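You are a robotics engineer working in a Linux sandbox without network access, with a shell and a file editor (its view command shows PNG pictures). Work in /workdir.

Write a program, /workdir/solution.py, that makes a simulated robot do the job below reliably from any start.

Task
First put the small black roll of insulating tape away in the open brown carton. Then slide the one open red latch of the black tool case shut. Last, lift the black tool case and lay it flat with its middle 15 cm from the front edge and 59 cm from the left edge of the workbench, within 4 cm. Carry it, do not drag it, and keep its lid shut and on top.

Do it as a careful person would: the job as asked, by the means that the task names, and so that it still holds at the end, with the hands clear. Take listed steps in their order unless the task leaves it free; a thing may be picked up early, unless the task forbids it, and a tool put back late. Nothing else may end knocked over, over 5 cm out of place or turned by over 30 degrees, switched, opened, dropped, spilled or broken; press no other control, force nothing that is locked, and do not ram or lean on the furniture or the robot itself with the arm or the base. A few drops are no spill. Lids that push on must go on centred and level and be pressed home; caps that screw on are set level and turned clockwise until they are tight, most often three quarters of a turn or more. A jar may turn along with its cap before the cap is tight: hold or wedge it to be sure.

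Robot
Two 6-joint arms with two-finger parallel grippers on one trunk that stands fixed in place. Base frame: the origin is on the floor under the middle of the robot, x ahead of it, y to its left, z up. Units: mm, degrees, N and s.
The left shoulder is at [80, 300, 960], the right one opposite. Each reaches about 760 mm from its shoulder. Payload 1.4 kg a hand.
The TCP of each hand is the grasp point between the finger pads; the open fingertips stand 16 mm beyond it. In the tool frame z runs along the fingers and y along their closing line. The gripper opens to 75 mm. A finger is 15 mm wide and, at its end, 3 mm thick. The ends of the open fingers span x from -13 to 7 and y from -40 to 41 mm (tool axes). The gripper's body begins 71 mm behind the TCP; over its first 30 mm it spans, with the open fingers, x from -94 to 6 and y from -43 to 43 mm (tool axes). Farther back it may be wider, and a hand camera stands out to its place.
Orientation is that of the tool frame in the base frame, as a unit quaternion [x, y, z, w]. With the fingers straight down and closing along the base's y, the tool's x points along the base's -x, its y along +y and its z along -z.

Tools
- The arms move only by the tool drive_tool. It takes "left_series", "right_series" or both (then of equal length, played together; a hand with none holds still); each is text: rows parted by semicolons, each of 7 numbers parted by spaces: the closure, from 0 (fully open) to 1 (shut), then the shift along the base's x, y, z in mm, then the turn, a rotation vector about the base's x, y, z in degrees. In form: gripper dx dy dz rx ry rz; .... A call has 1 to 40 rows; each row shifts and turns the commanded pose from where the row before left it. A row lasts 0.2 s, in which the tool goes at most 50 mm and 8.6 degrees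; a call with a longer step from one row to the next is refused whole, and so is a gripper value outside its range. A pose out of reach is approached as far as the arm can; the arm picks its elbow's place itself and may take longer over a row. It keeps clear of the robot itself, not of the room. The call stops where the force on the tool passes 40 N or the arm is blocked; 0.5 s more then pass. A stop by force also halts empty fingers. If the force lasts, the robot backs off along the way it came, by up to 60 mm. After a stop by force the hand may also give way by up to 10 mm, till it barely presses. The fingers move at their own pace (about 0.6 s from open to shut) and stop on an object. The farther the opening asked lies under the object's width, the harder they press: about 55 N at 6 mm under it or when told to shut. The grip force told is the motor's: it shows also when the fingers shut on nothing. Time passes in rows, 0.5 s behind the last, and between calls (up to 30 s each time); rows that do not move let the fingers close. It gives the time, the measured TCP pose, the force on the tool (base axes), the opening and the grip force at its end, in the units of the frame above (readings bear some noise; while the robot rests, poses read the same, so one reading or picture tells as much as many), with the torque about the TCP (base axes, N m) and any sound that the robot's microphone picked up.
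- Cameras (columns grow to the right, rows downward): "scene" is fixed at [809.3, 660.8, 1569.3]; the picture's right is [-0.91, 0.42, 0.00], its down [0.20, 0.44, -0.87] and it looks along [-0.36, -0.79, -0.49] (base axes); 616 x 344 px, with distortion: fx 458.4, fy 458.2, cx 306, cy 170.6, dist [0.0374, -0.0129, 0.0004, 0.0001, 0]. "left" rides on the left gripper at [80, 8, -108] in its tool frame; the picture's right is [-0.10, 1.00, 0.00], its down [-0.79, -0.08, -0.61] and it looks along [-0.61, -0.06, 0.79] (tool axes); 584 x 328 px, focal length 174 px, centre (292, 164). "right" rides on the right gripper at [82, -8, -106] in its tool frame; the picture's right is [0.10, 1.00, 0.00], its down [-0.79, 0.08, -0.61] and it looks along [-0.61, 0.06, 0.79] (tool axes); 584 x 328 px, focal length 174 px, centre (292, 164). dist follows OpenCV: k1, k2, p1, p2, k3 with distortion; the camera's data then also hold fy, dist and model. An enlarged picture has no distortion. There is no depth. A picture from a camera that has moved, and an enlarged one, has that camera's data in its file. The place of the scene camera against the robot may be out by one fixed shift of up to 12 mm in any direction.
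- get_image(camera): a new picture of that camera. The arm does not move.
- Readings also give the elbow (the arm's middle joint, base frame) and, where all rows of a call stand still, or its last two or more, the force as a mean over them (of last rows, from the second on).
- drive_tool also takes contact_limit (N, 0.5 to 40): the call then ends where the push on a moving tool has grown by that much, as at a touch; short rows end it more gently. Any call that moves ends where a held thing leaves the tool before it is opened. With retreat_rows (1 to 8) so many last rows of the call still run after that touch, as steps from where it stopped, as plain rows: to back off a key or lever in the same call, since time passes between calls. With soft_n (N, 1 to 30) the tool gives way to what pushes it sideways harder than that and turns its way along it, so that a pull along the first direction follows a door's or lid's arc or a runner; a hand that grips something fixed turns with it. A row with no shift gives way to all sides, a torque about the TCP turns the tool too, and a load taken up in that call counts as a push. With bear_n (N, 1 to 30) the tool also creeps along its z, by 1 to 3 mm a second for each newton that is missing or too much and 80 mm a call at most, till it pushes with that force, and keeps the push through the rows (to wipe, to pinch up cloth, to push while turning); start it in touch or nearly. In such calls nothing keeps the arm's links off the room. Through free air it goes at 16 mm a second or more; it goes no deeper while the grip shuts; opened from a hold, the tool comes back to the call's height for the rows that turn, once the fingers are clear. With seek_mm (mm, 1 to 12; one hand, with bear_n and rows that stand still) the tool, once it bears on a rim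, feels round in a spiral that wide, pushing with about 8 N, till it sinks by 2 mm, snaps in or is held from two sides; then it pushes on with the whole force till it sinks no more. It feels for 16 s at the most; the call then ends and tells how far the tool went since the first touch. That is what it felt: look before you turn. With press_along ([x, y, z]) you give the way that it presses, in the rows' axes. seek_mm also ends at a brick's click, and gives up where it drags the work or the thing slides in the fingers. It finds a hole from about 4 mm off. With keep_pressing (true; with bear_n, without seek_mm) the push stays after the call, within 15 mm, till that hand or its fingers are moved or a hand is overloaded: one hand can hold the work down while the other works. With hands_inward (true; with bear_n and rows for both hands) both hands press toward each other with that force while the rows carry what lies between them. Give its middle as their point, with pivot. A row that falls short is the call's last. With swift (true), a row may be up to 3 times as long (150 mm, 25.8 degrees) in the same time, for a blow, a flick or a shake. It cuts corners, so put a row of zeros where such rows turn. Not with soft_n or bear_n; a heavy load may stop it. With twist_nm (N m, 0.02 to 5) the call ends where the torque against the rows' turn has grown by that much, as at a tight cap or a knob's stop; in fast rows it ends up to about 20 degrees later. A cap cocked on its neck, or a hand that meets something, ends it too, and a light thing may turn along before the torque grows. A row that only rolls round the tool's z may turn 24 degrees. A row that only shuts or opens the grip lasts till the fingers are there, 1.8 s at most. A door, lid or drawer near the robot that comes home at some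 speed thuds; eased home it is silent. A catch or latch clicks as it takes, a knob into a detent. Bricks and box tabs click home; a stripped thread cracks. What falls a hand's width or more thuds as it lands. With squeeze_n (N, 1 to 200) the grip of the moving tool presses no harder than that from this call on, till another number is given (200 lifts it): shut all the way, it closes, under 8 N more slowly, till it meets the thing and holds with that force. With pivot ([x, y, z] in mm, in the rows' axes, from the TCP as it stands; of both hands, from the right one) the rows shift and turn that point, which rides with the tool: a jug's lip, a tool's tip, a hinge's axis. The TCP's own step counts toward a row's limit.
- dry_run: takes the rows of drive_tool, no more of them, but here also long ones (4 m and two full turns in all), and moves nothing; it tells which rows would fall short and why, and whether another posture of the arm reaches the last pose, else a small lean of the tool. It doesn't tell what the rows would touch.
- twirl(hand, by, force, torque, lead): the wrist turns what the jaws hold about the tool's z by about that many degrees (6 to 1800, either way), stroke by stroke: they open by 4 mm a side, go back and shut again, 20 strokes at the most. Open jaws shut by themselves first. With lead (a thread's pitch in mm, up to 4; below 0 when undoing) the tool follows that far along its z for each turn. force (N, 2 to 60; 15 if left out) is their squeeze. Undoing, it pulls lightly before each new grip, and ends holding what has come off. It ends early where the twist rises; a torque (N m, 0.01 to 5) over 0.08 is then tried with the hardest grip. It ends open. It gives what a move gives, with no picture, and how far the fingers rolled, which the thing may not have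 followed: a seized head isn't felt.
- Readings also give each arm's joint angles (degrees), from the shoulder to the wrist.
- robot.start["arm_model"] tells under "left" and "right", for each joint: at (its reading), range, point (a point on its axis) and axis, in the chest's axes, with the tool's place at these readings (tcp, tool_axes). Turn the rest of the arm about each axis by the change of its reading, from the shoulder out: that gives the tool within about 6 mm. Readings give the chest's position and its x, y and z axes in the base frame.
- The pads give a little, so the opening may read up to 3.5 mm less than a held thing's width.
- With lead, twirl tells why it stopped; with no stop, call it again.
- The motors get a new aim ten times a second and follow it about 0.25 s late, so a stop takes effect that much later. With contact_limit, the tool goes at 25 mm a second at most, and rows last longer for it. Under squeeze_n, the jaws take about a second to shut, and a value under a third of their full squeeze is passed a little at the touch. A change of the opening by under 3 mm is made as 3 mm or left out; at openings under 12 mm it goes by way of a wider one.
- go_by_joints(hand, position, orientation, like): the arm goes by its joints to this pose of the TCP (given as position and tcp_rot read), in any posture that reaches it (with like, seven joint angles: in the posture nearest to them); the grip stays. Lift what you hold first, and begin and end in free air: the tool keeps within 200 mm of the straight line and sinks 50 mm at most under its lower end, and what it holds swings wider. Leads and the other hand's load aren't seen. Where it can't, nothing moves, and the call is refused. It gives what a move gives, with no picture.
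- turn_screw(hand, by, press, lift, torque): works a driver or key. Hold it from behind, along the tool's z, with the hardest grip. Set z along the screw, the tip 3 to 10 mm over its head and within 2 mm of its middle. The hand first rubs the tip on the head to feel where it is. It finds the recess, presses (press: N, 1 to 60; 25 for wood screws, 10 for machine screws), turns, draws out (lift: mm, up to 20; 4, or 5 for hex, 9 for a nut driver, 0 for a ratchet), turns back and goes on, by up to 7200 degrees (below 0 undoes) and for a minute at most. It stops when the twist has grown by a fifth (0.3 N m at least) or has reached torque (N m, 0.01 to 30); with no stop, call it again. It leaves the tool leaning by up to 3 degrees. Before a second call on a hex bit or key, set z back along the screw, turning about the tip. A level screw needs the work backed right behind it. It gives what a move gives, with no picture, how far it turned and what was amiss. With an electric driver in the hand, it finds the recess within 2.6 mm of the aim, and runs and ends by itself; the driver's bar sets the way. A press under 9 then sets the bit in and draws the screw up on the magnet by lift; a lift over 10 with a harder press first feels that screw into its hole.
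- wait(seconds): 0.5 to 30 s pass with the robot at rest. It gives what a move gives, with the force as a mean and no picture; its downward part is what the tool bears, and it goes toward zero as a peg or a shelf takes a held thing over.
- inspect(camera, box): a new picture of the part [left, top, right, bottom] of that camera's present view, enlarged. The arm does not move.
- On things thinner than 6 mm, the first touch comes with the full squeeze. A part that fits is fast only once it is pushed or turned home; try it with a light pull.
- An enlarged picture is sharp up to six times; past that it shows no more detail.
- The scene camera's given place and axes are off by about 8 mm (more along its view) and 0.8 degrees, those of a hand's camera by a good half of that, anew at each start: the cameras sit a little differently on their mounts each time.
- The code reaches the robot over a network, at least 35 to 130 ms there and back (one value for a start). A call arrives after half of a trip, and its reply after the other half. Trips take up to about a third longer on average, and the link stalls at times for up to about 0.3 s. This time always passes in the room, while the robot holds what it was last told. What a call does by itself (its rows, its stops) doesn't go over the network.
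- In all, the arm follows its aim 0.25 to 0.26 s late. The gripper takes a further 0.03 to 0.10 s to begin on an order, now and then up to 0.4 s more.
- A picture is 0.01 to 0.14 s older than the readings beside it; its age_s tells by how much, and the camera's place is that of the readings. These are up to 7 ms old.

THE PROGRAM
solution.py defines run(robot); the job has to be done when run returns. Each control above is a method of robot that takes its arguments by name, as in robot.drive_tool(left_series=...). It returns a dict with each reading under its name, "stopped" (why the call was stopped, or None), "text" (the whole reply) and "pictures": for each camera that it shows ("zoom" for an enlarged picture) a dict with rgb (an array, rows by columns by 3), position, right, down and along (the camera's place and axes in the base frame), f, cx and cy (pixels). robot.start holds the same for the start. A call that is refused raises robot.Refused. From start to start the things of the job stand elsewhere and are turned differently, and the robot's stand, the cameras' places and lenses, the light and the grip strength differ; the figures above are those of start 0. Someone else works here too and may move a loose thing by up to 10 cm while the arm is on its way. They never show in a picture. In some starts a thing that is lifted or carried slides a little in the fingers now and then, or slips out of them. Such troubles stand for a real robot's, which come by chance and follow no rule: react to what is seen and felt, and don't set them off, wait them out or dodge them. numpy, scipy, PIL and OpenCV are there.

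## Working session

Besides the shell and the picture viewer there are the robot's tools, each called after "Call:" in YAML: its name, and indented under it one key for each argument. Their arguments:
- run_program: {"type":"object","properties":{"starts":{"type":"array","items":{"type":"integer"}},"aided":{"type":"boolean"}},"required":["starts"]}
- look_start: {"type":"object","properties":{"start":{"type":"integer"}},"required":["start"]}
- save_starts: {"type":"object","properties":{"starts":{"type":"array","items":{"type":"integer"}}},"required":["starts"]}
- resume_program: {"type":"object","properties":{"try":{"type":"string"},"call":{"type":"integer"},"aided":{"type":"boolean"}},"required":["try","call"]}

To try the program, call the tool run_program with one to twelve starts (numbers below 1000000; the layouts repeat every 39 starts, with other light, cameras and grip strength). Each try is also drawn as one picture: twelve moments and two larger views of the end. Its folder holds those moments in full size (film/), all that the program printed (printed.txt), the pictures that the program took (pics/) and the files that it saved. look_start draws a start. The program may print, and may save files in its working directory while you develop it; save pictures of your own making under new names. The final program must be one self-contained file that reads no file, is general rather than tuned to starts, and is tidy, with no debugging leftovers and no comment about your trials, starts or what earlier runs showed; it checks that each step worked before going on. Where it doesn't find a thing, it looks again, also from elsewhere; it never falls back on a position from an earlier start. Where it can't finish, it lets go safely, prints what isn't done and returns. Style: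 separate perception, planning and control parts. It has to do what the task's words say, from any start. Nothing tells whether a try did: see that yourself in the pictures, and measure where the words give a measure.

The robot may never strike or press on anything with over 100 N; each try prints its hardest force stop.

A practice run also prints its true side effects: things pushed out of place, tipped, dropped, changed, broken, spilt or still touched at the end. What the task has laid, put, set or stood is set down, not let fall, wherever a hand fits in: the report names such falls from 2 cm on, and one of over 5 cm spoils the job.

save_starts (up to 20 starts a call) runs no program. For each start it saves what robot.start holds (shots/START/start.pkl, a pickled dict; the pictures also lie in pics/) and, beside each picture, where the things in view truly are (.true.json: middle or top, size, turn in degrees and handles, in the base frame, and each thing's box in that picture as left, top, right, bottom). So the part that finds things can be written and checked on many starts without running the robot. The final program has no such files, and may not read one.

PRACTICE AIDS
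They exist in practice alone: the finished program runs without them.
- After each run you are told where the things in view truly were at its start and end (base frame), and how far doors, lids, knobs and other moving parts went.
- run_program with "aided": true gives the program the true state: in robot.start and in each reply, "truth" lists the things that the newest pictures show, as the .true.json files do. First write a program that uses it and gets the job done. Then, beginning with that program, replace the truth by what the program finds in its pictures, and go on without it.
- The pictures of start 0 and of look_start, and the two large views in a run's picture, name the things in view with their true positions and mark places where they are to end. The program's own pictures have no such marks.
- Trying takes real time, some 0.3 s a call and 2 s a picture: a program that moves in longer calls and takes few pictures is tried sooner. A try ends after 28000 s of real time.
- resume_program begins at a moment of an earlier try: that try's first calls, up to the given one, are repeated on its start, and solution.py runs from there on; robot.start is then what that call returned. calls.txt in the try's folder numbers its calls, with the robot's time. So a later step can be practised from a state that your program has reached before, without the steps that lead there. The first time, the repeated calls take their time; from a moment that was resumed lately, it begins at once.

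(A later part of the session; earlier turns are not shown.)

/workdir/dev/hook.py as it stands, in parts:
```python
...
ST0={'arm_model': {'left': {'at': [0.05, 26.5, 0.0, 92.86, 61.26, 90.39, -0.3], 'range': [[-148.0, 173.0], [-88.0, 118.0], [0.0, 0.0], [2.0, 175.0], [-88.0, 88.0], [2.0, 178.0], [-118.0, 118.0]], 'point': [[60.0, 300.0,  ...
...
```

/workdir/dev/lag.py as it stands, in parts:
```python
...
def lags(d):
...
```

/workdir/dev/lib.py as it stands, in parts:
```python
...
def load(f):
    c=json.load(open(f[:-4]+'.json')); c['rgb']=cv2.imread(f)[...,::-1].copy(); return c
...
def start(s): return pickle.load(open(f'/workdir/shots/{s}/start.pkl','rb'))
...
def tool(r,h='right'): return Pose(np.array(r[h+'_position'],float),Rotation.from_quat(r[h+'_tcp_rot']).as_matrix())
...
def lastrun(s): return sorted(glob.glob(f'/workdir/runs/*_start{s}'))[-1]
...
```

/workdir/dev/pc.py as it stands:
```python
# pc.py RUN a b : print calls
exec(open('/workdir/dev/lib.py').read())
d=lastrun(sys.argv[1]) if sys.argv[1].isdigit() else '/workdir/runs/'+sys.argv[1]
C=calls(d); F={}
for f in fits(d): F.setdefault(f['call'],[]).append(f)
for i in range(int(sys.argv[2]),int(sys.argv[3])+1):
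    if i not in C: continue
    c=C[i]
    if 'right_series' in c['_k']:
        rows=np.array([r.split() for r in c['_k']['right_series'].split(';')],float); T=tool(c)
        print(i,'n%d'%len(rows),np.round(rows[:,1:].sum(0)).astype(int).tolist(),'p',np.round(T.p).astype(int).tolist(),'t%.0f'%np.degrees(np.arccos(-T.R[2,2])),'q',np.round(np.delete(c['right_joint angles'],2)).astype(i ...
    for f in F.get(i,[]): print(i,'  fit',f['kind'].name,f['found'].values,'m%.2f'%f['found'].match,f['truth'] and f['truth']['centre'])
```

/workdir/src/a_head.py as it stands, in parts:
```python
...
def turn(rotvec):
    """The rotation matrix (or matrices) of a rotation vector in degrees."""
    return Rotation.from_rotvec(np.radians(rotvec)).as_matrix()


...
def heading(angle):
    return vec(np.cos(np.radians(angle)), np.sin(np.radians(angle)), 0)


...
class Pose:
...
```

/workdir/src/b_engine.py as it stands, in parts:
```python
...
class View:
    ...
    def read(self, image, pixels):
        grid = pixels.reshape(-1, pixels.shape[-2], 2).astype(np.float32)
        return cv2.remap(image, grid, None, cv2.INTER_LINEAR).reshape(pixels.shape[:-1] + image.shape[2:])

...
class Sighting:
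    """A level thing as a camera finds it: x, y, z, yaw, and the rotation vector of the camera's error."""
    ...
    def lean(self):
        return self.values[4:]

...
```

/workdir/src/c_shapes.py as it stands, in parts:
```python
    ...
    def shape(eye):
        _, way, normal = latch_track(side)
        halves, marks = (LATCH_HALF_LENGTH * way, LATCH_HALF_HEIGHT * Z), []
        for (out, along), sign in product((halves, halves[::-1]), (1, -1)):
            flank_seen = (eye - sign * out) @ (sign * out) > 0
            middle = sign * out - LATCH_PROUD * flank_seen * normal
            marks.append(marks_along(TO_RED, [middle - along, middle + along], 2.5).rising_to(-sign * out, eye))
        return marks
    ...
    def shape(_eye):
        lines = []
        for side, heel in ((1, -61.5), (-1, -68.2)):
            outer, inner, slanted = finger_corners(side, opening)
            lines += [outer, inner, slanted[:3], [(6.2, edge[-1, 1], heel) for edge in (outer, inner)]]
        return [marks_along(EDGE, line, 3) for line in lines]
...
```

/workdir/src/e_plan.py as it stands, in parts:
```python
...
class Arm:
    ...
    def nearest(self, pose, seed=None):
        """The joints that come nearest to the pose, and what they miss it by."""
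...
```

```bash
cd /workdir && cat > /tmp/q2.py <<'EOF'
__name__='x'
exec(open('/workdir/dev/lag.py').read())
exec([l for l in open('/workdir/dev/hook.py') if l.startswith('ST0=')][0])
import os
for d in sorted(glob.glob('/workdir/runs/04[3-6]_start*')):
    if not os.path.exists(d+'/log.pkl'): continue
    L=lags(d)
    if not L: continue
    arm=Arm({**ST0,**list(L.values())[0][0]},'right'); arm.low-=30; arm.high+=30
    out=[]
    for i,(c,rows,l,r) in L.items():
        T=tool(c); q=np.delete(c['right_joint angles'],2)
        if q[3]>76:
            qa=arm.nearest(Pose(T.p+l,turn(r)@T.R),q)[0]; q0=arm.nearest(T,q)[0]
            out.append((i,q[3],q[3]+qa[3]-q0[3],q[4],q[5]))
    out=np.array(out)
    if len(out):
        k=out[:,1].argmax(); j=out[:,2].argmax()
        print(d[-13:],len(out),'maxq',out[k],'maxaim',out[j])
EOF
python3 /tmp/q2.py; python3 dev/lag.py 99 130 200
```

```text
s/043_start10 47 maxq [92.  87.9 85.3 89.5  0.8] maxaim [92.  87.9 85.3 89.5  0.8]
ns/043_start2 13 maxq [  8.   87.5  87.5  90.2 -36.5] maxaim [  8.   87.5  87.5  90.2 -36.5]
ns/043_start3 4 maxq [41.  82.3 82.  89.9 -0.1] maxaim [41.  82.3 82.  89.9 -0.1]
ns/043_start4 16 maxq [  8.   87.5  87.5  90.2 -36.5] maxaim [  8.   87.5  87.5  90.2 -36.5]
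ns/043_start5 11 maxq [ 21.   88.2  88.2  90.  -35.8] maxaim [ 21.   88.2  88.2  90.  -35.8]
ns/043_start6 27 maxq [206.   86.8  87.5  91.5 102.4] maxaim [204.   85.6  89.1  89.4  99.1]
ns/043_start8 14 maxq [132.   84.4  88.   88.6   0.2] maxaim [132.   84.4  88.   88.6   0.2]
ns/043_start9 12 maxq [  8.   87.5  87.5  90.3 -36.5] maxaim [  8.   87.5  87.5  90.3 -36.5]
s/044_start46 12 maxq [ 11.   87.5  87.5  90.3 -36.5] maxaim [ 11.   87.5  87.5  90.3 -36.5]
s/044_start58 37 maxq [69.  87.1 93.8 88.3 -0.3] maxaim [69.  87.1 93.8 88.3 -0.3]
s/044_start67 15 maxq [114.   86.8  75.3  90.9  96.5] maxaim [105.   82.2  82.5  91.8  97. ]
s/044_start70 18 maxq [76.  86.3 86.5 88.4 -0.1] maxaim [80.  85.4 86.8 88.5 -0.2]
s/044_start73 28 maxq [86.  86.6 89.2 91.4  0.5] maxaim [86.  86.6 89.2 91.4  0.5]
s/044_start75 21 maxq [120.   86.2  86.9  91.3   0.3] maxaim [120.   86.2  86.9  91.3   0.3]
s/044_start76 15 maxq [78.  85.7 86.1 86.9 87.7] maxaim [78.  85.7 86.1 86.9 87.7]
s/044_start84 34 maxq [151.   85.2  76.4  89.6  96.5] maxaim [165.   82.8  82.9  89.7   0.6]
s/045_start58 20 maxq [70.  87.6 88.9 88.  -0.8] maxaim [66.  86.8 89.1 87.9 -0.5]
s/045_start78 18 maxq [93.  87.8 89.3 89.2  0.5] maxaim [93.  87.8 89.3 89.2  0.5]
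s/045_start79 16 maxq [ 11.   87.6  87.6  90.4 -36. ] maxaim [ 11.   87.6  87.6  90.4 -36. ]
s/045_start89 19 maxq [94.  84.  86.6 89.   0.4] maxaim [94.  84.  86.6 89.   0.4]
s/045_start90 9 maxq [64.  85.7 88.  85.8 88.2] maxaim [64.  85.7 88.  85.8 88.2]
s/045_start91 23 maxq [142.   88.4  75.5  90.1 101.6] maxaim [101.   86.   85.3  88.2   0.2]
s/045_start92 15 maxq [ 62.   83.3  85.6 117.8  84.1] maxaim [ 62.   83.3  85.6 117.8  84.1]
s/045_start93 30 maxq [ 67.   85.2  81.3  65.8 -58. ] maxaim [42.  83.7 84.1 89.5  0. ]
s/045_start94 8 maxq [ 11.   87.5  87.4  90.2 -36.4] maxaim [ 11.   87.5  87.4  90.2 -36.4]
s/045_start95 11 maxq [ 11.   87.6  87.6  89.4 -35.9] maxaim [ 11.   87.6  87.6  89.4 -35.9]
/046_start100 14 maxq [14.  83.1 84.8 90.   0.1] maxaim [13.  82.5 84.9 90.2  0.1]
/046_start101 25 maxq [111.   86.5  77.   90.2  90. ] maxaim [ 58.   83.6  83.7  61.3 -77.6]
/046_start102 6 maxq [64.  83.5 83.2 90.3  0.3] maxaim [146.   83.5  83.6  89.   -0.4]
/046_start103 82 maxq [111.   84.9  86.2  88.1  -0.2] maxaim [201.   81.2  91.   98.7  79. ]
/046_start104 14 maxq [119.   84.4  74.9  91.1  95.9] maxaim [37.  82.7 82.9 89.9 -0.3]
/046_start105 9 maxq [ 11.   87.6  87.6  90.6 -36. ] maxaim [ 11.   87.6  87.6  90.6 -36. ]
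/046_start107 23 maxq [103.   84.   75.9  90.5  97.8] maxaim [119.   82.1  82.   89.9  -0.2]
s/046_start96 20 maxq [151.   84.5  76.6  90.6  98.2] maxaim [142.   83.9  84.9  89.8  98.5]
s/046_start98 16 maxq [ 59.   83.2  83.1 122.2  90.9] maxaim [ 58.   82.6  83.1 122.3  90.9]
s/046_start99 27 maxq [194.   84.6  76.7  89.5  90. ] maxaim [181.   81.   88.4  88.8  90.2]
132 n19 [94, -23, 66] p [617, -406, 1184] t54 lag [3, -1, -4] [1, 0, 0] F [-8, 3, -6] w0 
134 n4 [0, 0, 0] p [617, -406, 1184] t54 lag [2, -1, -4] [0, 0, 0] F [-5, 2, -4] w44 
135 n10 [-32, 34, -162] p [587, -377, 1025] t29 lag [0, 4, -7] [0, 1, 1] F [7, -3, 3] w44 
137 n4 [3, 10, -34] p [589, -366, 990] t22 lag [1, 3, -6] [0, 1, 0] F [-5, 1, -2] w44 
139 n7 [10, -2, -65] p [617, -371, 947] t18 lag [-17, 7, -28] [1, 6, 0] F [-11, 1, 3] w44 
140 n4 [17, -7, 28] p [613, -373, 918] t14 lag [4, 2, 29] [-1, -4, -1] F [1, 0, -6] w45 
141 n9 [-26, -4, 107] p [591, -375, 1048] t31 lag [0, 0, 6] [0, -1, 0] F [11, -3, 4] w44 
142 n2 [-4, -2, -23] p [586, -378, 1031] t29 lag [2, 1, 0] [0, -1, 0] F [9, -1, 3] w44 
143 n18 [-57, -2, 89] p [531, -384, 1116] t41 lag [0, 4, 4] [0, -1, 1] F [10, -2, 7] w44 
145 n4 [0, 0, 0] p [531, -383, 1116] t41 lag [0, 3, 4] [0, -1, 0] F [5, -1, 3] w44 
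146 n18 [55, 12, -97] p [583, -367, 1031] t28 lag [2, -1, -7] [1, 0, -1] F [4, -2, 3] w44 
147 n1 [2, -4, -12] p [584, -372, 1018] t27 lag [3, 0, -6] [1, 0, -1] F [-2, 0, 0] w44 
149 n4 [7, 1, -28] p [592, -372, 989] t22 lag [2, 2, -6] [0, 1, 0] F [-1, -1, -1] w44 
151 n7 [9, 5, -64] p [625, -374, 956] t20 lag [-22, 8, -36] [1, 10, 0] F [-13, 0, 3] w45 
152 n5 [22, -8, 36] p [624, -374, 934] t18 lag [1, 0, 22] [0, -2, 0] F [-1, 0, -4] w45 
153 n7 [-39, 1, 84] p [587, -372, 1044] t29 lag [-1, 0, -5] [0, 0, 0] F [6, -2, 5] w44 
154 n2 [-2, 0, -27] p [584, -372, 1015] t27 lag [-1, 0, -2] [0, 0, 0] F [5, -1, 4] w44 
155 n9 [38, -28, 164] p [621, -396, 1170] t53 lag [0, -4, 7] [0, -1, -1] F [-5, 1, -4] w44 
156 n1 [1, -4, 8] p [620, -401, 1188] t55 lag [2, -4, -4] [0, 0, -1] F [-6, 2, -5] w44 
157 n1 [2, 1, -10] p [621, -402, 1178] t54 lag [2, -2, -4] [0, 0, 0] F [-7, 2, -4] w44 
159 n4 [0, 0, 0] p [621, -402, 1178] t54 lag [2, -2, -4] [0, 0, 0] F [-3, 1, -2] w44 
160 n9 [-32, 34, -155] p [591, -374, 1023] t29 lag [1, 4, -4] [0, 0, 0] F [7, -2, 3] w44 
162 n4 [3, 7, -32] p [594, -365, 992] t23 lag [0, 2, -5] [0, 0, 0] F [-8, 1, -3] w44 
164 n7 [9, -3, -66] p [610, -369, 942] t16 lag [-6, 4, -21] [0, 4, 0] F [-10, 2, 0] w44 
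165 n2 [-7, 1, -17] p [612, -369, 928] t15 lag [-15, 5, -23] [1, 5, 0] F [-10, 0, -1] w44 
166 n3 [15, -5, 23] p [621, -372, 932] t17 lag [-10, 4, -5] [0, 3, 0] F [2, -1, -1] w44 
167 n8 [-31, -2, 91] p [584, -372, 1020] t27 lag [-3, 1, -1] [0, 0, 0] F [4, -1, 2] w44 
168 n1 [6, -2, 4] p [590, -374, 1026] t29 lag [-3, 1, -4] [1, 0, 0] F [7, -1, 4] w44 
169 n18 [-57, -6, 94] p [531, -381, 1110] t40 lag [-1, 3, 7] [-1, -1, 0] F [-3, 0, -5] w44 
170 n1 [2, 1, 10] p [533, -379, 1122] t42 lag [-1, 2, 6] [-1, -1, 0] F [-6, 2, -6] w44 
172 n4 [0, 0, 0] p [533, -379, 1122] t42 lag [-1, 2, 5] [-1, -1, 0] F [0, 0, -2] w44 
173 n18 [54, 9, -101] p [584, -368, 1029] t28 lag [2, -1, -3] [1, 0, -1] F [-8, 2, -4] w44 
174 n1 [3, -2, -8] p [586, -370, 1025] t29 lag [2, 0, -7] [1, 0, -1] F [3, -1, 3] w44 
176 n4 [7, 0, -35] p [593, -374, 989] t22 lag [2, 3, -6] [0, 1, 0] F [-12, 2, -5] w44 
177 n1 [0, 3, 2] p [594, -370, 989] t22 lag [2, 3, -4] [0, 0, 0] F [8, -3, 4] w44 
179 n7 [10, 3, -63] p [614, -369, 945] t17 lag [0, 0, 0] [0, 0, 0] F [-10, 2, -3] w44 OOR
180 n3 [-10, 2, -19] p [623, -371, 928] t17 lag [0, 0, 0] [0, 0, 0] F [-8, 0, 1] w44 OOR
181 n3 [-20, 4, -2] p [606, -368, 926] t13 lag [-2, 1, 0] [0, 1, 1] F [8, -3, 5] w44 
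182 n1 [-2, 1, 0] p [605, -368, 926] t13 lag [-4, 2, 0] [0, 2, 3] F [8, -3, 3] w44 
183 n3 [0, 28, 0] p [595, -353, 924] t11 lag [6, 15, 2] [1, 0, 3] F [12, -7, 6] w45 
184 n4 [0, 0, 0] p [598, -349, 924] t12 lag [3, 11, 2] [1, 1, 3] F [-5, -2, -1] w26 
185 n4 [0, 0, 0] p [589, -345, 921] t9 lag [11, 7, 5] [1, -2, 3] F [5, -2, 2] w20 
187 n6 [33, -18, 90] p [570, -346, 930] t7 lag [64, -10, 87] [-2, -21, 2] F [4, 1, -9] w20 
188 n3 [25, -6, 16] p [608, -355, 970] t18 lag [50, -7, 63] [-2, -16, 2] F [-2, 1, -9] w20 
190 n2 [-14, 3, -24] p [584, -351, 929] t9 lag [61, -9, 79] [-3, -20, 2] F [19, -3, -5] w20 
192 n2 [11, -2, 17] p [606, -355, 958] t16 lag [49, -7, 67] [-2, -17, 2] F [-12, 2, -13] w20 
194 n4 [-52, 5, -2] p [549, -348, 956] t6 lag [55, -9, 67] [-3, -18, 2] F [14, -3, -5] w20 
196 n3 [-34, 0, 0] p [502, -343, 954] t5 lag [68, -14, 69] [-3, -21, 2] F [12, -1, -6] w20 
198 n1 [12, -5, 2] p [514, -347, 951] t8 lag [68, -14, 73] [-3, -22, 2] F [16, -2, -5] w20 
200 n3 [-39, 2, 4] p [474, -346, 960] t8 lag [69, -12, 69] [-3, -22, 2] F [5, -1, -9] w20 
```

Call:
save_starts:
  starts: [103,99]

```text
shots/103: start.pkl, pics/000_scene.true.json, pics/000_right.true.json, pics/000_left.true.json
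shots/99: start.pkl, pics/000_scene.true.json, pics/000_right.true.json, pics/000_left.true.json
```

```bash
cd /workdir && sed -n 140,372p src/e_plan.py; python3 - <<'EOF'
import pickle
for s in (103,99):
    st=pickle.load(open(f'/workdir/shots/{s}/start.pkl','rb')); print(st['arm_model']['right']['range'])
EOF
```

```text
            away = np.linalg.norm(places - places[end], axis=1)
            needed = np.minimum(needed, self.arm_gap(path[end], hand) - 4 + 0.2 * away)
        order = np.argsort(np.abs(np.arange(len(path)) - len(path) / 2))
        return all(self.arm_gap(path[i], hand) >= needed[i] for i in order)

    def route(self, start, goal, hand, margin=40):
        """Joint steps from start to goal: straight if that is free, else by the shortest free detour."""
        def through(*stops):
            legs = [np.linspace(a, b, 2 + int(np.abs((b - a) * vec(1, 1, 1, 0.7, 0.5, 0.4)).max() / 2))[1:]
                    for a, b in zip(stops, stops[1:])]
            return np.vstack([stops[0], *legs])

        rng = np.random.default_rng(0)
        swerves = rng.standard_normal((400, 6)) * vec(10, 14, 14, 16, 10, 20) * np.linspace(0.3, 2, 400)[:, None]
        detours = np.clip(start + (goal - start) * rng.uniform(0, 1, (400, 1)) + swerves, self.arm.low, self.arm.high)
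        for wanted in (margin, margin / 2):
            options = ([start, stop, goal] for stop in detours if self.arm_gap(stop, hand) > wanted)
            for stops in chain([[start, goal]], options):
                if self.passable(path := through(*stops), hand, wanted):
                    return path
        return None

    def reach(self, pose, hand, least_gap):
        """The joints for the pose, if it can be taken with that gap."""
        joints = self.arm.solve(pose)
        return joints if joints is not None and self.arm_gap(joints, hand) >= least_gap else None


def bench_blocks(corner):
    """The bench, and the strip along its back where loose things may lie."""
    frame = Pose(corner, np.eye(3))
    return [block(frame, (0, -1700, -60), (660, 0, 0)), block(frame, (250, -420, 0), (660, 0, 46))]


def behind_tips(hand):
    return hand[hand[:, 2] < -20]


# ======================================================================================================
# Planning: where to look from, and how to hold and place the tape
# ======================================================================================================
SHUT_HAND = hand_spheres(0)
WALL_OPENING, RELEASE_OPENING = 30, 23
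NEST = vec(-2, -16, 24 + TAPE_HALF_HEIGHT)      # in the carton: the tape's middle when it rests on the spacers
ENTRY_SWINGS = (11, 7.5, 4, 0)                  # the shoulder's lift on the way down into the carton
SPARE_REACH = 15                                # kept in hand for what a closer look may change


def look_postures(room, target, distance, hand):
    """Joints from which the hand's camera sees the target clear of the fingers, from several sides."""
    for swing, side in ((0, 0), (0, 1), (30, 0), (0, -1), (-30, 0)):
        in_tool = vec(80, 0, -108) + distance * unit(vec(-0.33 if side else -0.21, -0.58 * side, 0.98))
        turns = (pointing(room.arm.azimuth_to(target) + swing, tilt, 95 * side) for tilt in range(10, 70, 4))
        postures = (room.reach(Pose(target - R @ in_tool, R), hand, 35) for R in turns)
        yield from islice((joints for joints in postures if joints is not None), 1)


def outside_grip(azimuth, tilt):
    """The hand round the tape, from the tape's middle."""
    R = pointing(azimuth, tilt)
    return Pose(3 * Z - 8 * R[:, 2], R)


def wall_grip(azimuth, tilt, side):
    """The hand with one finger in the tape's hole, from the tape's middle."""
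    R = pointing(azimuth, tilt)
    tips = 16 * heading(azimuth + 90 * side) + (6 * np.sin(np.radians(tilt)) - 3) * Z
    return Pose(tips - 16 * R[:, 2], R)


def hook_grip(azimuth, tilt, roll, along):
    """The shut fingers on their side, where they reach farthest, with their tips just over the tape's hole."""
    R = pointing(azimuth, tilt, roll)
    return Pose(along * heading(azimuth) + (TAPE_HALF_HEIGHT + 7) * Z - 16 * R[:, 2], R)


def grip_in_reach(room, tape, grips, hand, least_gap):
    """The first of the grips that the arm reaches with some room to spare, or else the one with most room."""
    options = []
    for grip in grips:
        pose = tape.as_read(grip.shifted(tape.p))
        joints = room.arm.solve(pose.shifted(8 * heading(room.arm.azimuth_to(pose.p)) + 8 * Z))
        if joints is not None:
            options.append((room.hand_gap(grip.shifted(tape.p), behind_tips(hand)), grip))
            if options[-1][0] > 10:
                break
    gap, grip = max(options, key=lambda option: option[0], default=(-1, None))
    return grip if gap > least_gap else None


def free_spot(room, corner):
    """A place for the tape near the bench's front and the arm, with room round it."""
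    spots = [vec(corner[0] + 70, room.arm.points[0, 1] - aside, BENCH_HEIGHT + TAPE_HALF_HEIGHT)
             for aside in (40, 100, 160, -20, 220, -80)]
    return max(spots, key=lambda spot: min(room.gap(np.array([[*spot[:2], BENCH_HEIGHT + 110, 0]])), 105))


def holding_tape(hand, grip):
    """The hand's spheres with those of the tape that it holds."""
    ring = beads([16 * heading(angle) for angle in range(0, 361, 30)], 20, TAPE_HALF_HEIGHT + 1)
    return np.vstack([hand, np.column_stack([grip.local(ring[:, :3]), ring[:, 3]])])


@dataclass(frozen=True)
class Stowing:
    """A way of putting the tape in: the grip's side, and values for tilt, azimuth, slant (2), shift (2) and rise."""
    side: int
    values: np.ndarray

    @property
    def grip(self):
        return wall_grip(0, self.values[0], self.side)

    def release_pose(self, carton, grip):
        _, azimuth, *slant, dx, dy, rise = self.values
        rise += TAPE_RADIUS * np.sin(np.radians(np.hypot(*slant)))
        return Pose(carton.pose.apply(NEST + vec(dx, dy, rise)), turn(vec(*slant, 0)) @ turn(Z * azimuth)) @ grip

    def entry(self, arm, carton, grip):
        """The joints on the way down to the release, and what they miss it by."""
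        joints, miss = arm.nearest(carton.as_read(self.release_pose(carton, grip)))
        return [joints - vec(0, swing, 0, 0, 0, 0) for swing in ENTRY_SWINGS], miss


def plan_stowing(room, carton, earlier=None, grip=None):
    """The stowing that keeps the hand farthest from the carton, and that gap. A grip that is given is kept."""
    azimuth = room.arm.azimuth_to(carton.p)
    low, high = vec(5, azimuth - 120, -14, -14, -2, -3, 4), vec(42, azimuth + 120, 14, 14, 2, 3, 11)
    hand, true_turn = hand_spheres(RELEASE_OPENING), turn(-carton.lean)
    spare = (0 if grip else SPARE_REACH) * heading(azimuth)
    farther = sighting(carton.p + spare, carton.yaw, carton.lean)

    def gap(stowing):
        postures, miss = stowing.entry(room.arm, farther, grip or stowing.grip)
        poses = [room.arm.pose(joints) for joints in postures[1:]]
        return min(room.hand_gap(Pose(pose.p - spare, true_turn @ pose.R), hand) for pose in poses) - 3 * miss

    def worth(stowing):
        return min(gap(stowing), 15) - 0.2 * np.hypot(*stowing.values[2:4]) - 0.35 * stowing.values[6]

    def improved(stowing, steps):
        best = worth(stowing)
        for size in np.linspace(1, 0.15, steps):
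            change = size * rng.standard_normal(7) * vec(0 if grip else 4, 10, 4, 4, 1.5, 2, 2)
            trial = Stowing(stowing.side, np.clip(stowing.values + change, low, high))
            if (value := worth(trial)) > best:
                best, stowing = value, trial
        return stowing

    rng = np.random.default_rng(0)
    if earlier is None:
        seeds = sorted((Stowing(side, values) for side in (1, -1) for values in rng.uniform(low, high, (60, 7))),
                       key=worth)
        earlier = max((improved(seed, 60) for seed in seeds[-4:]), key=worth)
    stowing = improved(earlier, 100)
    return stowing, gap(stowing)


# ======================================================================================================
# Planning: how to push the latch and carry the case
# ======================================================================================================
SHUT_TIPS = box_corners((-5.5, -3, 16), (6.2, 3, 16))
FINGER_EDGES = unit(np.array([(0, 0, -1), (-44, 0, -46)]))      # their directions from the tip back
THUMB_NEAR = (6, 12, 10)        # along, off and up: where the fingers wait before the latch
CASE_OPENING = 44
HANDLE_ROOT = vec(-125, 36, -14)        # where the fingers go down, a little way from the case's left ear
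LEVEL_TILT, HANDLE_ROLL = 6, 102        # the hand with its pads flat on the handle
LIFT_HEIGHT, CARRY_HEIGHT, CARRY_STRIDE = 22, 32, 42
GOAL = vec(150, -590, CASE_HALF[2])     # from the bench's front left corner
FAR_SIGHT = 12 * X                      # the hand's camera sees the case about this much too far ahead


def thumb_pose(side, R, along, off, up=6.0):
    """The shut fingers with their foremost corner at a place before a latch's face, from that face's middle."""
    _, way, normal = latch_track(side)
    tips = SHUT_TIPS @ R.T
    return Pose(along * way + off * normal + up * Z - tips[np.argmin(tips @ normal)], R)


def thumb_turns(room, case, latch, side):
    """Orientations of the hand, in the case's axes, with which only the fingertips meet the latch; the best first."""
    on_case, normal = Room(room.arm, case_blocks(case.pose)), latch_track(side)[2]
    options = []
    for azimuth, tilt, roll in product(range(-42, 51, 7), range(20, 61, 5), range(-95, 96, 10)):
        R = pointing(azimuth * side, tilt, roll)
        facing = unit(R @ vec(80, 0, -124)) @ normal
        leaning = (FINGER_EDGES @ R.T @ normal).min()
        if facing > 0.1 and leaning > 0.1:
            poses = [latch.pose @ thumb_pose(side, R, *at) for at in ((6, 0), (-LATCH_TRAVEL, 0), THUMB_NEAR)]
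            gap = min(room.hand_gap(pose, SHUT_HAND) for pose in poses)
            if gap > 0 and on_case.hand_gap(poses[1], behind_tips(SHUT_HAND)) > 5:
                options.append((min(gap, 22) + 6 * facing + 25 * min(leaning, 0.4) - abs(azimuth) / 20, poses, R))
    return (R for _, poses, R in sorted(options, key=lambda option: -option[0])
            if all(room.arm.solve(latch.as_read(pose)) is not None for pose in poses))


def case_grip(at, tilt):
    return Pose(at, pointing(0, tilt, HANDLE_ROLL))


def raised(pose, height):
    """The pose higher up, where the arm only reaches with the fingers leaning forward."""
    return Pose(pose.p + height * vec(-0.15, 0, 1), turn(-0.16 * height * Y) @ pose.R)


def least_tilt(arm, case, station, at):
    """The tilt nearest to level with which the arm reaches a point of the case when that stands at the station."""
    tilts = range(LEVEL_TILT, LEVEL_TILT + 20)
    return next((tilt for tilt in tilts if arm.solve(case.as_read(station @ case_grip(at, tilt))) is not None),
                tilts[-1])


def case_goal(arm, corner, carton):
    """The case's place; moved and turned a little away from the carton where that is close."""
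    room = Room(arm, carton_blocks(carton.pose))
    rim = [(-141, 68), (-91, 150), (140, 150)]
    case = np.vstack([beads([(x, y, z) for x, y in rim], 10, 0) for z in (-30, 0, 30, 70)])
    hand, grip = hand_spheres(CASE_OPENING), case_grip(HANDLE_ROOT + 10 * Y, LEVEL_TILT)
    for shift in (0, 4, 8, 12):
        goal = sighting(corner + GOAL + FAR_SIGHT - shift * Y, shift / 2)
        if min(room.hand_gap(goal.pose, case), room.hand_gap(goal.pose @ grip, behind_tips(hand))) > 25:
            break
    return goal


def carry_stations(case, goal):
    """The poses on the bench that the case passes over, each with its height above it."""
    shift, swing = (goal.p - case.p) * vec(1, 1, 0), wrapped(goal.yaw - case.yaw)
    shares = np.linspace(0, 1, 2 + int(np.linalg.norm(shift) / CARRY_STRIDE))
    return [(sighting(case.p + share * shift, case.yaw + share * swing).pose, CARRY_HEIGHT if share else LIFT_HEIGHT)
            for share in shares]


[[-148.0, 173.0], [-88.0, 118.0], [0.0, 0.0], [2.0, 175.0], [-88.0, 88.0], [2.0, 178.0], [-118.0, 118.0]]
[[-148.0, 173.0], [-88.0, 118.0], [0.0, 0.0], [2.0, 175.0], [-88.0, 88.0], [2.0, 178.0], [-118.0, 118.0]]
```

```bash
cd /workdir && cat > /tmp/q3.py <<'EOF'
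__name__='x'
exec(open('/workdir/dev/lag.py').read())
exec([l for l in open('/workdir/dev/hook.py') if l.startswith('ST0=')][0])
import os
for d in sorted(glob.glob('/workdir/runs/04[3-6]_start*')):
    if not os.path.exists(d+'/log.pkl'): continue
    E=pickle.load(open(d+'/log.pkl','rb')); q=None; out=[]
    for e in E:
        if e[0]=='call':
            if 'right_joint angles' in e[4]: q=np.delete(e[4]['right_joint angles'],2)
        elif e[2] in ('carton','tool case') and q is not None and e[3]['camera'][0][2]<1400 and e[7]>0.3:
            s=Sighting(e[6]); ax=heading(q[0]+90)
            out.append((e[2]=='carton',q[3],q[5],s.lean@ax))
    out=np.array(out)
    if not len(out): continue
    def f(m): return '%5.1f(q%.0f)'%(np.median(out[m,3]),out[m,1].max()) if m.any() else '   -'
    print(d[-9:], 'first %5.1f'%out[0,3],'roll0',f(np.abs(out[:,2])<45),'carton',f((out[:,0]==1)&(np.abs(out[:,2])>45)&(out[:,1]>70)),'case',f((out[:,0]==0)&(out[:,2]>45)&(out[:,1]>70)))
EOF
python3 /tmp/q3.py; grep -n "class Sighting" -A45 src/b_engine.py
```

```text
3_start10 first   4.8 roll0   3.5(q88) carton   4.6(q75) case   2.4(q79)
43_start2 first  -1.6 roll0  -0.0(q83) carton  -1.3(q85) case    -
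43_start3 first  -3.3 roll0  -2.0(q82) carton    - case    -
43_start4 first   1.6 roll0   2.2(q81) carton   2.2(q83) case   1.3(q78)
43_start5 first   4.6 roll0   3.4(q76) carton   4.7(q78) case   1.4(q80)
43_start6 first   1.4 roll0   0.5(q81) carton    - case    -
43_start8 first   4.4 roll0   2.7(q84) carton    - case   2.7(q80)
43_start9 first  -1.1 roll0  -1.8(q84) carton  -2.1(q76) case  -1.8(q70)
4_start46 first   1.2 roll0   1.2(q84) carton   1.6(q85) case   0.6(q77)
4_start58 first  -0.2 roll0    - carton  -1.0(q83) case    -
4_start67 first  -0.6 roll0   0.8(q82) carton  -0.7(q75) case    -
4_start70 first   0.6 roll0   2.9(q81) carton    - case    -
4_start73 first   2.3 roll0   1.3(q84) carton   0.3(q84) case   0.4(q71)
4_start75 first  -1.5 roll0   1.0(q70) carton    - case   1.2(q79)
4_start76 first  -4.7 roll0   1.0(q82) carton  -0.4(q84) case    -
4_start84 first   1.1 roll0  -0.2(q83) carton    - case    -
5_start58 first  -0.8 roll0   1.6(q82) carton  -1.8(q84) case   1.4(q71)
5_start78 first   1.7 roll0   2.2(q88) carton    - case   1.8(q80)
5_start79 first   0.0 roll0  -0.9(q86) carton    - case  -0.8(q79)
5_start89 first   0.8 roll0   0.7(q82) carton   2.6(q74) case    -
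5_start90 first  -1.2 roll0   0.4(q83) carton  -0.9(q80) case    -
5_start91 first   0.9 roll0  -1.8(q84) carton   0.9(q70) case  -0.9(q70)
5_start92 first  -1.4 roll0  -1.0(q81) carton  -3.5(q83) case    -
5_start93 first   1.5 roll0   3.5(q80) carton   1.8(q82) case   3.2(q70)
5_start94 first   0.6 roll0   0.5(q83) carton  -2.0(q80) case  -0.3(q76)
5_start95 first  -0.7 roll0  -0.4(q80) carton   0.3(q72) case  -0.7(q80)
_start100 first  -5.5 roll0    - carton  -5.5(q80) case  -3.2(q76)
_start101 first  -0.3 roll0   3.7(q81) carton   0.5(q84) case    -
_start102 first  -0.2 roll0  -2.4(q84) carton    - case    -
_start103 first  -6.5 roll0    - carton  -5.7(q82) case    -
_start104 first  -0.1 roll0   1.6(q80) carton    - case    -
_start105 first  -0.4 roll0  -0.3(q83) carton  -3.7(q87) case    -
_start107 first  -1.1 roll0   0.1(q82) carton  -1.3(q80) case    -
6_start96 first  -0.8 roll0   0.9(q81) carton  -1.7(q70) case    -
6_start98 first   0.0 roll0  -1.7(q82) carton  -1.2(q83) case    -
6_start99 first   0.2 roll0  -1.8(q72) carton   0.1(q82) case    -
173:class Sighting:
174-    """A level thing as a camera finds it: x, y, z, yaw, and the rotation vector of the camera's error."""
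175-    values: np.ndarray
176-    match: float = 0.0
177-
178-    @property
179-    def p(self):
180-        return self.values[:3]
181-
182-    @property
183-    def yaw(self):
184-        return self.values[3]
185-
186-    @property
187-    def lean(self):
188-        return self.values[4:]
189-
190-    @property
191-    def pose(self):
192-        return Pose(self.p, turn(Z * self.yaw))
193-
194-    def as_read(self, pose):
195-        """What the hand that saw this has to read in order to truly stand at the pose."""
196-        return Pose(pose.p, turn(self.lean) @ pose.R)
197-
198-
199-def sighting(p, yaw=0.0, lean=(0, 0, 0)):
200-    return Sighting(vec(*p, yaw, *lean))
201-
202-
203-class Fit:
204-    """Fits a shape to one view. A shape is a function from the eye's place in its frame to its marks."""
205-
206-    def __init__(self, view, shape, guess, spread):
207-        self.view, self.shape = view, shape
208-        self.mean, self.spread = guess.values, np.maximum(spread, 1e-3)
209-        self.scale = view.pixels_per_mm(guess.p) * max(0.4, unit(view.camera.p - guess.p)[2])
210-        self.marks = self.marks_at(self.mean)
211-
212-    def marks_at(self, values):
213-        """The marks as seen with these values; those that come out short in the picture count less."""
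214-        pose = self.view.seen_pose(values)
215-        marks = joined(self.shape(pose.local(self.view.camera.p)))
216-        lengths = [np.linalg.norm(self.view.project(pose.apply(m.points + m.tangents))
217-                                  - self.view.project(pose.apply(m.points)), axis=1) for m in marks]
218-        usual = np.percentile(np.concatenate(lengths), 75) + 1e-9
```

```bash
cd /workdir && cat > dev/jl.py <<'EOF'
# jl.py START a b : joints and their lag
__name__='x'
exec(open('/workdir/dev/lag.py').read())
exec([l for l in open('/workdir/dev/hook.py') if l.startswith('ST0=')][0])
d=lastrun(sys.argv[1]); L=lags(d)
arm=Arm({**ST0,**list(L.values())[0][0]},'right'); arm.low-=30; arm.high+=30
for i,(c,rows,l,r) in L.items():
    if int(sys.argv[2])<=i<=int(sys.argv[3]):
        T=tool(c); q=np.delete(c['right_joint angles'],2)
        qa=arm.nearest(Pose(T.p+l,turn(r)@T.R),q)[0]; q0=arm.nearest(T,q)[0]
        print(i,np.round(T.p).astype(int).tolist(),q.tolist(),'lag',np.round(qa-q0,1).tolist(),'T',c['right_wrist_torque'],'OOR' if any('out of reach' in k for k in c) else '')
EOF
python3 dev/jl.py 99 130 186; python3 dev/pc.py 99 130 182 | grep fit
```

```text
132 [617, -406, 1184] [-16.3, 33.1, 36.4, 56.8, 86.0, 91.5] lag [-0.2, -0.3, 1.7, -1.6, -0.4, 0.6] T [-0.07, -0.03, 0.04] 
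134 [617, -406, 1184] [-16.5, 33.3, 36.2, 56.9, 85.7, 91.4] lag [-0.0, -0.5, 2.0, -1.7, -0.1, 0.6] T [-0.05, -0.02, -0.05] 
135 [587, -377, 1025] [-15.5, 36.2, 54.1, 62.0, 82.2, 88.4] lag [0.4, 0.2, 1.0, -0.6, -0.2, -0.2] T [0.01, 0.1, -0.08] 
137 [589, -366, 990] [-13.4, 42.4, 48.9, 66.9, 85.1, 88.2] lag [0.5, 0.7, 0.0, -0.2, 0.5, 0.1] T [0.07, -0.06, -0.01] 
139 [617, -371, 947] [-12.2, 62.1, 20.3, 79.9, 88.4, 88.0] lag [0.5, 1.4, 2.3, 2.8, 0.5, 0.8] T [-0.17, -0.55, -0.01] 
140 [613, -373, 918] [-12.5, 68.3, 13.9, 83.8, 88.4, 87.2] lag [0.3, 1.0, -8.4, 3.6, 0.1, 1.0] T [-0.14, -0.59, -0.09] 
141 [591, -375, 1048] [-15.0, 35.6, 51.0, 63.0, 82.7, 89.3] lag [-0.1, -0.8, 0.5, -0.7, -0.2, 0.6] T [0.0, 0.1, 0.04] 
142 [586, -378, 1031] [-15.6, 35.6, 54.0, 62.2, 82.2, 88.8] lag [0.0, -0.2, 0.7, -1.0, -0.2, 0.2] T [-0.04, 0.1, -0.04] 
143 [531, -384, 1116] [-10.4, 26.1, 46.9, 65.9, 89.3, 0.2] lag [0.5, -0.7, 0.3, -0.4, 0.2, -0.2] T [0.02, 0.05, -0.04] 
145 [531, -383, 1116] [-10.3, 26.1, 47.0, 65.9, 89.3, 0.2] lag [0.4, -0.8, 0.5, -0.6, 0.2, -0.1] T [0.04, 0.05, -0.03] 
146 [583, -367, 1031] [-14.1, 35.9, 52.8, 63.9, 83.5, 86.5] lag [-0.1, 0.5, 0.9, -1.0, -0.3, 0.9] T [-0.07, 0.09, 0.03] 
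147 [584, -372, 1018] [-15.0, 36.7, 54.3, 62.7, 82.1, 87.3] lag [0.0, 0.5, 0.8, -1.2, -0.3, 0.8] T [-0.08, 0.06, 0.01] 
149 [592, -372, 989] [-14.0, 44.2, 45.9, 68.5, 84.7, 88.3] lag [0.4, 0.9, -0.4, 0.0, 0.5, 0.6] T [-0.03, -0.01, 0.02] 
151 [625, -374, 956] [-12.2, 61.9, 19.5, 78.5, 88.9, 89.2] lag [0.6, 0.5, 5.5, 3.2, 0.7, 0.8] T [-0.28, -0.88, 0.0] 
152 [624, -374, 934] [-12.2, 64.0, 19.7, 78.5, 88.9, 88.7] lag [0.0, -1.7, -1.2, 0.6, -0.0, 0.5] T [-0.1, -0.66, 0.0] 
153 [587, -372, 1044] [-14.9, 36.8, 48.9, 65.8, 82.2, 88.1] lag [-0.0, -1.1, 3.1, -2.1, 0.0, 0.1] T [-0.09, 0.06, -0.09] 
154 [584, -372, 1015] [-15.0, 36.5, 55.4, 62.0, 82.2, 87.6] lag [-0.0, -0.6, 1.4, -1.1, 0.0, -0.2] T [-0.01, 0.11, -0.06] 
155 [621, -396, 1170] [-15.8, 32.5, 40.5, 54.2, 84.4, 90.6] lag [-0.3, -0.6, 0.3, -1.0, 0.5, 0.3] T [-0.03, -0.01, 0.05] 
156 [620, -401, 1188] [-16.2, 32.4, 37.9, 54.4, 84.7, 91.0] lag [-0.1, -0.1, 0.9, -0.7, 0.7, 0.6] T [-0.01, -0.04, 0.07] 
157 [621, -402, 1178] [-16.1, 33.1, 38.1, 55.2, 85.2, 91.6] lag [-0.0, -0.0, 1.0, -1.1, 0.3, 0.3] T [-0.01, -0.02, 0.04] 
159 [621, -402, 1178] [-16.1, 33.1, 38.1, 55.2, 85.2, 91.6] lag [-0.0, -0.1, 1.2, -1.2, 0.3, 0.3] T [-0.03, -0.02, 0.03] 
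160 [591, -374, 1023] [-14.8, 36.3, 54.4, 61.0, 83.0, 88.7] lag [0.4, 0.2, 0.4, -0.3, -0.2, 0.1] T [0.03, 0.05, -0.07] 
162 [594, -365, 992] [-13.3, 42.4, 48.8, 66.0, 84.6, 88.5] lag [0.4, 0.2, 0.5, -0.3, 0.4, 0.0] T [0.07, -0.05, -0.04] 
164 [610, -369, 942] [-12.2, 60.1, 24.9, 79.2, 88.1, 88.4] lag [0.4, 1.8, 0.7, 1.1, 0.4, 0.2] T [0.06, -0.05, 0.09] 
165 [612, -369, 928] [-12.2, 62.6, 23.2, 79.5, 88.2, 88.6] lag [0.3, 1.5, 1.3, 2.7, 0.3, 0.1] T [0.02, 0.03, 0.13] 
166 [621, -372, 932] [-12.4, 63.6, 20.8, 78.4, 88.0, 88.5] lag [0.2, -0.9, 2.2, 1.2, 0.3, 0.2] T [-0.12, -0.25, -0.03] 
167 [584, -372, 1020] [-14.6, 37.2, 52.6, 64.3, 83.3, 88.2] lag [0.0, -1.2, 2.2, -0.9, -0.1, 0.4] T [-0.05, -0.02, -0.04] 
168 [590, -374, 1026] [-14.7, 36.6, 53.2, 62.0, 83.3, 88.5] lag [-0.1, -1.3, 3.1, -1.8, -0.5, 0.7] T [-0.04, 0.05, 0.04] 
169 [531, -381, 1110] [-10.0, 26.3, 47.7, 65.7, 89.6, 1.0] lag [0.5, -1.2, 0.8, -0.8, 0.5, -0.2] T [0.05, -0.07, -0.01] 
170 [533, -379, 1122] [-9.4, 26.0, 46.3, 65.5, 90.2, 0.1] lag [0.3, -0.9, 0.4, -0.6, 0.2, -0.3] T [0.03, -0.08, -0.07] 
172 [533, -379, 1122] [-9.4, 25.9, 46.2, 65.5, 90.3, 0.1] lag [0.3, -1.0, 0.8, -0.8, 0.2, -0.3] T [0.04, -0.06, 0.02] 
173 [584, -368, 1029] [-14.1, 35.6, 53.6, 63.2, 83.8, 87.1] lag [-0.1, 0.4, 0.0, -0.4, -0.2, 0.7] T [-0.05, -0.06, 0.07] 
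174 [586, -370, 1025] [-14.7, 35.7, 54.8, 61.7, 82.5, 87.8] lag [-0.1, 0.8, 0.4, -0.5, -0.4, 0.7] T [-0.03, 0.06, 0.0] 
176 [593, -374, 989] [-14.3, 44.0, 46.5, 67.7, 84.5, 88.3] lag [0.5, 1.1, -0.9, 0.5, 0.5, 0.7] T [0.01, -0.11, 0.1] 
177 [594, -370, 989] [-13.6, 44.7, 45.0, 68.9, 85.2, 88.3] lag [0.5, 0.7, -0.5, 0.2, 0.4, 0.6] T [0.09, 0.03, -0.01] 
179 [614, -369, 945] [-12.2, 60.8, 23.2, 79.3, 88.3, 88.9] lag [0.0, 0.0, 0.0, 0.0, 0.0, 0.0] T [-0.13, -0.6, 0.03] OOR
180 [623, -371, 928] [-12.1, 65.8, 17.4, 80.0, 88.5, 88.8] lag [0.0, 0.0, 0.0, 0.0, 0.0, 0.0] T [-0.23, -0.74, 0.06] OOR
181 [606, -368, 926] [-12.1, 62.3, 23.8, 81.0, 88.8, 90.2] lag [0.1, 6.1, -12.4, 7.4, -0.1, -1.3] T [0.02, -0.01, 0.2] 
182 [605, -368, 926] [-12.1, 62.1, 24.2, 80.9, 88.8, 90.3] lag [0.2, 1.7, -3.4, 3.7, -0.0, -2.6] T [-0.03, -0.01, 0.06] 
183 [595, -353, 924] [-10.0, 57.7, 32.6, 78.9, 91.1, 92.7] lag [1.1, 7.8, -15.6, 8.1, -1.9, -2.1] T [0.13, 0.33, 0.24] 
184 [598, -349, 924] [-9.6, 57.5, 33.0, 78.1, 90.9, 92.9] lag [0.7, 8.0, -16.0, 9.0, -1.6, -2.2] T [0.11, 0.33, 0.32] 
185 [589, -345, 921] [-9.4, 57.8, 32.8, 80.2, 90.6, 92.6] lag [0.5, 7.9, -16.2, 7.0, -1.4, -2.0] T [0.06, 0.84, 0.18] 
130   fit tool case [ 723.8 -408.5  937.4    0.4    0.    -3.6    0.7] m0.22 None
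130   fit tool case [ 725.3 -403.1  937.7    1.7   -0.1   -3.3   -0.8] m0.22 None
131   fit latch [ 601.1 -301.   940.     0.4    0.1   -3.5    0.7] m0.48 None
133   fit tool case [ 724.5 -406.2  940.8    0.9    0.4   -2.8    0.4] m0.41 None
136   fit tool case [ 725.3 -401.9  939.3    0.6   -1.2   -1.8    0.4] m0.37 None
138   fit tool case [ 724.7 -402.1  939.2    0.6   -1.4   -1.8    0.5] m0.34 None
144   fit tool case [ 725.7 -403.8  937.8    1.4    0.4   -3.6    0.4] m0.23 None
144   fit tool case [ 725.8 -405.7  938.     1.5    0.7   -3.5    0.8] m0.23 None
148   fit tool case [ 726.5 -404.7  938.6    1.    -0.8   -1.9   -0.1] m0.37 None
150   fit tool case [ 726.6 -401.6  939.4    0.6   -1.6   -1.9    0. ] m0.33 None
158   fit tool case [ 728.6 -401.7  942.3    0.9    0.3   -2.5    0.2] m0.37 None
161   fit tool case [ 729.1 -400.9  940.5    0.8   -1.    -1.9    0.2] m0.35 None
163   fit tool case [ 728.4 -401.1  939.7    1.    -1.1   -1.8    0.3] m0.34 None
171   fit tool case [ 726.5 -403.   939.9    1.3    0.2   -3.2    0.1] m0.22 None
171   fit tool case [ 728.2 -405.3  938.9    1.2    0.5   -3.2    0.7] m0.23 None
175   fit tool case [ 728.6 -404.1  939.6    1.1   -0.7   -1.8   -0.2] m0.38 None
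178   fit tool case [ 728.8 -401.   940.     0.9   -1.4   -1.8    0.1] m0.35 None
```

```bash
cd /workdir && sed -n 148,156p runs/046_start99/calls.txt | cut -c1-200; cp solution.py /tmp/solution_dev.py; cat > solution.py <<'EOF'
import cv2, numpy as np
def run(robot):
    r = robot.wait(seconds=0.5)
    print(r['right_position'], r['right_ft_force'], r['right_wrist_torque'])
    a = robot.get_image(camera='right')
    b = robot.inspect(camera='right', box=[170, 120, 420, 328])
    c = robot.get_image(camera='scene')
    for t in c.get('truth', []):
        if 'case' in t['name']: print(t)
EOF
```

```text
148 332.1 s inspect
149 334.4 s drive_tool
150 334.5 s inspect
151 337.2 s drive_tool
152 338.8 s drive_tool
153 340.7 s drive_tool
154 341.7 s drive_tool
155 344.6 s drive_tool
156 345.3 s drive_tool
```

Call:
resume_program:
  try: "046_start99"
  call: 151
  aided: true

```text
start 99: the program ran to its end; ended at 338 s after 4 calls; force stops 0; side effects: case is still touched; picture: runs/048_start99/film.png
truly, at the start (base frame, mm): insulating tape roll middle [720.0, -420.0, 984.0], turned -90.0 degrees; small carton middle [447.0, -116.0, 934.0], turned 179.0 degrees; left case latch middle [611.0, -258.0, 938.0], slid to 26.0 (shut 0.0, open 26.0); tool case middle [713.0, -385.0, 919.0], turned -90.0 degrees; workbench top top [730.0, -660.0, 900.0], turned -90.0 degrees; back carton flap middle [446.0, -180.0, 1001.0], turned to -0.0 degrees (shut -100.0, open 104.0); side carton flap middle [400.0, -115.0, 986.0], turned to 0.0 degrees (shut -130.0, open 80.0); cable scrap middle [672.0, 471.0, 904.0], turned -50.0 degrees; right case latch middle [598.0, -489.0, 938.0], slid to 0.0 (shut 0.0, open 26.0); cable scrap middle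 [733.0, 490.0, 904.0], turned -90.0 degrees; tool case lid middle [715.0, -385.0, 962.0], turned to -0.0 degrees (shut 0.0, open 175.0)
truly, at the end (base frame, mm): insulating tape roll middle [453.0, -99.0, 932.0], turned -93.0 degrees; small carton middle [447.0, -116.0, 934.0], turned 179.0 degrees; left case latch middle [601.0, -296.0, 938.0], slid to 0.0 (shut 0.0, open 26.0); tool case middle [723.0, -392.0, 919.0], turned -86.0 degrees; workbench top top [730.0, -660.0, 900.0], turned -90.0 degrees; tool case lid middle [725.0, -392.0, 962.0], turned to -0.0 degrees (shut 0.0, open 175.0); back carton flap middle [446.0, -180.0, 1001.0], turned to -0.0 degrees (shut -100.0, open 104.0); flux pen cap middle [686.0, -633.0, 910.0], turned 99.0 degrees; wired control panel middle [746.0, -83.0, 922.0], turned -90.0 degrees; drill battery middle [838.0, -597.0, 922.0], turned -123.0 degrees; cable scrap middle [672.0, 471.0, 904.0], turned -50.0 degrees; side carton flap middle [400.0, -115.0, 986.0], turned to 0.0 degrees (shut -130.0, open 80.0); ball bearing middle [730.0, -686.0, 905.0], turned -90.0 degrees; cordless drill middle [850.0, -597.0, 1040.0], turned -123.0 degrees; terminal block middle [950.0, -279.0, 907.0], turned -72.0 degrees; drill trigger middle [858.0, -610.0, 1055.0], slid to -0.0 (shut 0.0, open 8.0)
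truly, parts that move: left case latch slides from 0 (shut) to 26 (open) mm: 26 at the start, -0 to 26 on the way, 0 at the end; back carton flap turns from -100 (shut) to 104 (open) degrees: -0 at the start, -0 to -0 on the way, -0 at the end; side carton flap turns from -130 (shut) to 80 (open) degrees: 0 at the start, 0 to 0 on the way, 0 at the end; right case latch slides from 0 (shut) to 26 (open) mm: 0 at the start, 0 to 0 on the way, 0 at the end; tool case lid turns from 0 (shut) to 175 (open) degrees: -0 at the start, -0 to -0 on the way, -0 at the end; lamp upper arm turns from -30 (shut) to 50 (open) degrees: -0 at the start, -0 to -0 on the way, -0 at the end; lamp lower arm turns from -3 (shut) to 45 (open) degrees: -0 at the start, -0 to -0 on the way, -0 at the end; lamp swivel turns from -100 (shut) to 5 (open) degrees: -0 at the start, -0 to -0 on the way, -0 at the end
[622.9, -372.8, 929.3] [-10.7, 0.1, 0.9] [-0.35, -1.39, 0.02]
{'name': 'left case latch', 'centre': [601.0, -296.0, 938.0], 'handles': [[598.0, -295.0, 938.0]], 'moves': 'slides', 'axis': [0.44, 0.9, 0.0], 'now': 0.0, 'shut_open': [0.0, 26.0]}
{'name': 'tool case', 'centre': [723.0, -392.0, 919.0], 'size': [300.0, 279.0, 38.0], 'yaw': -86.0, 'tilt': 0, 'foot_top_z': [900.0, 938.0], 'handles': [[595.0, -401.0, 938.0]]}
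{'name': 'tool case lid', 'centre': [725.0, -392.0, 962.0], 'handles': [[595.0, -401.0, 944.0]], 'moves': 'turns', 'axis': [-0.07, 1.0, 0.0], 'pivot': [858.0, -382.0, 938.0], 'now': -0.0, 'shut_open': [0.0, 175.0]}
```

```bash
cd /workdir && cp /tmp/solution_dev.py solution.py; ls runs/048_start99/pics | tail -5; python3 - <<'EOF'
import cv2,glob,numpy as np
fs=sorted(glob.glob('/workdir/runs/048_start99/pics/*.png'))[-3:]
ims=[cv2.imread(f) for f in fs]
print(fs,[i.shape for i in ims])
ims=[cv2.resize(i,(700,int(700*i.shape[0]/i.shape[1]))) for i in ims[:2]]
h=max(i.shape[0] for i in ims)
cv2.imwrite('/workdir/pics/a.png',np.clip(np.hstack([cv2.copyMakeBorder(i,0,h-i.shape[0],0,0,0) for i in ims])*1.5,0,255).astype(np.uint8))
EOF
```

```text
181_right.png
182_zoom.json
182_zoom.png
183_scene.json
183_scene.png
['/workdir/runs/048_start99/pics/181_right.png', '/workdir/runs/048_start99/pics/182_zoom.png', '/workdir/runs/048_start99/pics/183_scene.png'] [(328, 584, 3), (328, 584, 3), (344, 616, 3)]
```

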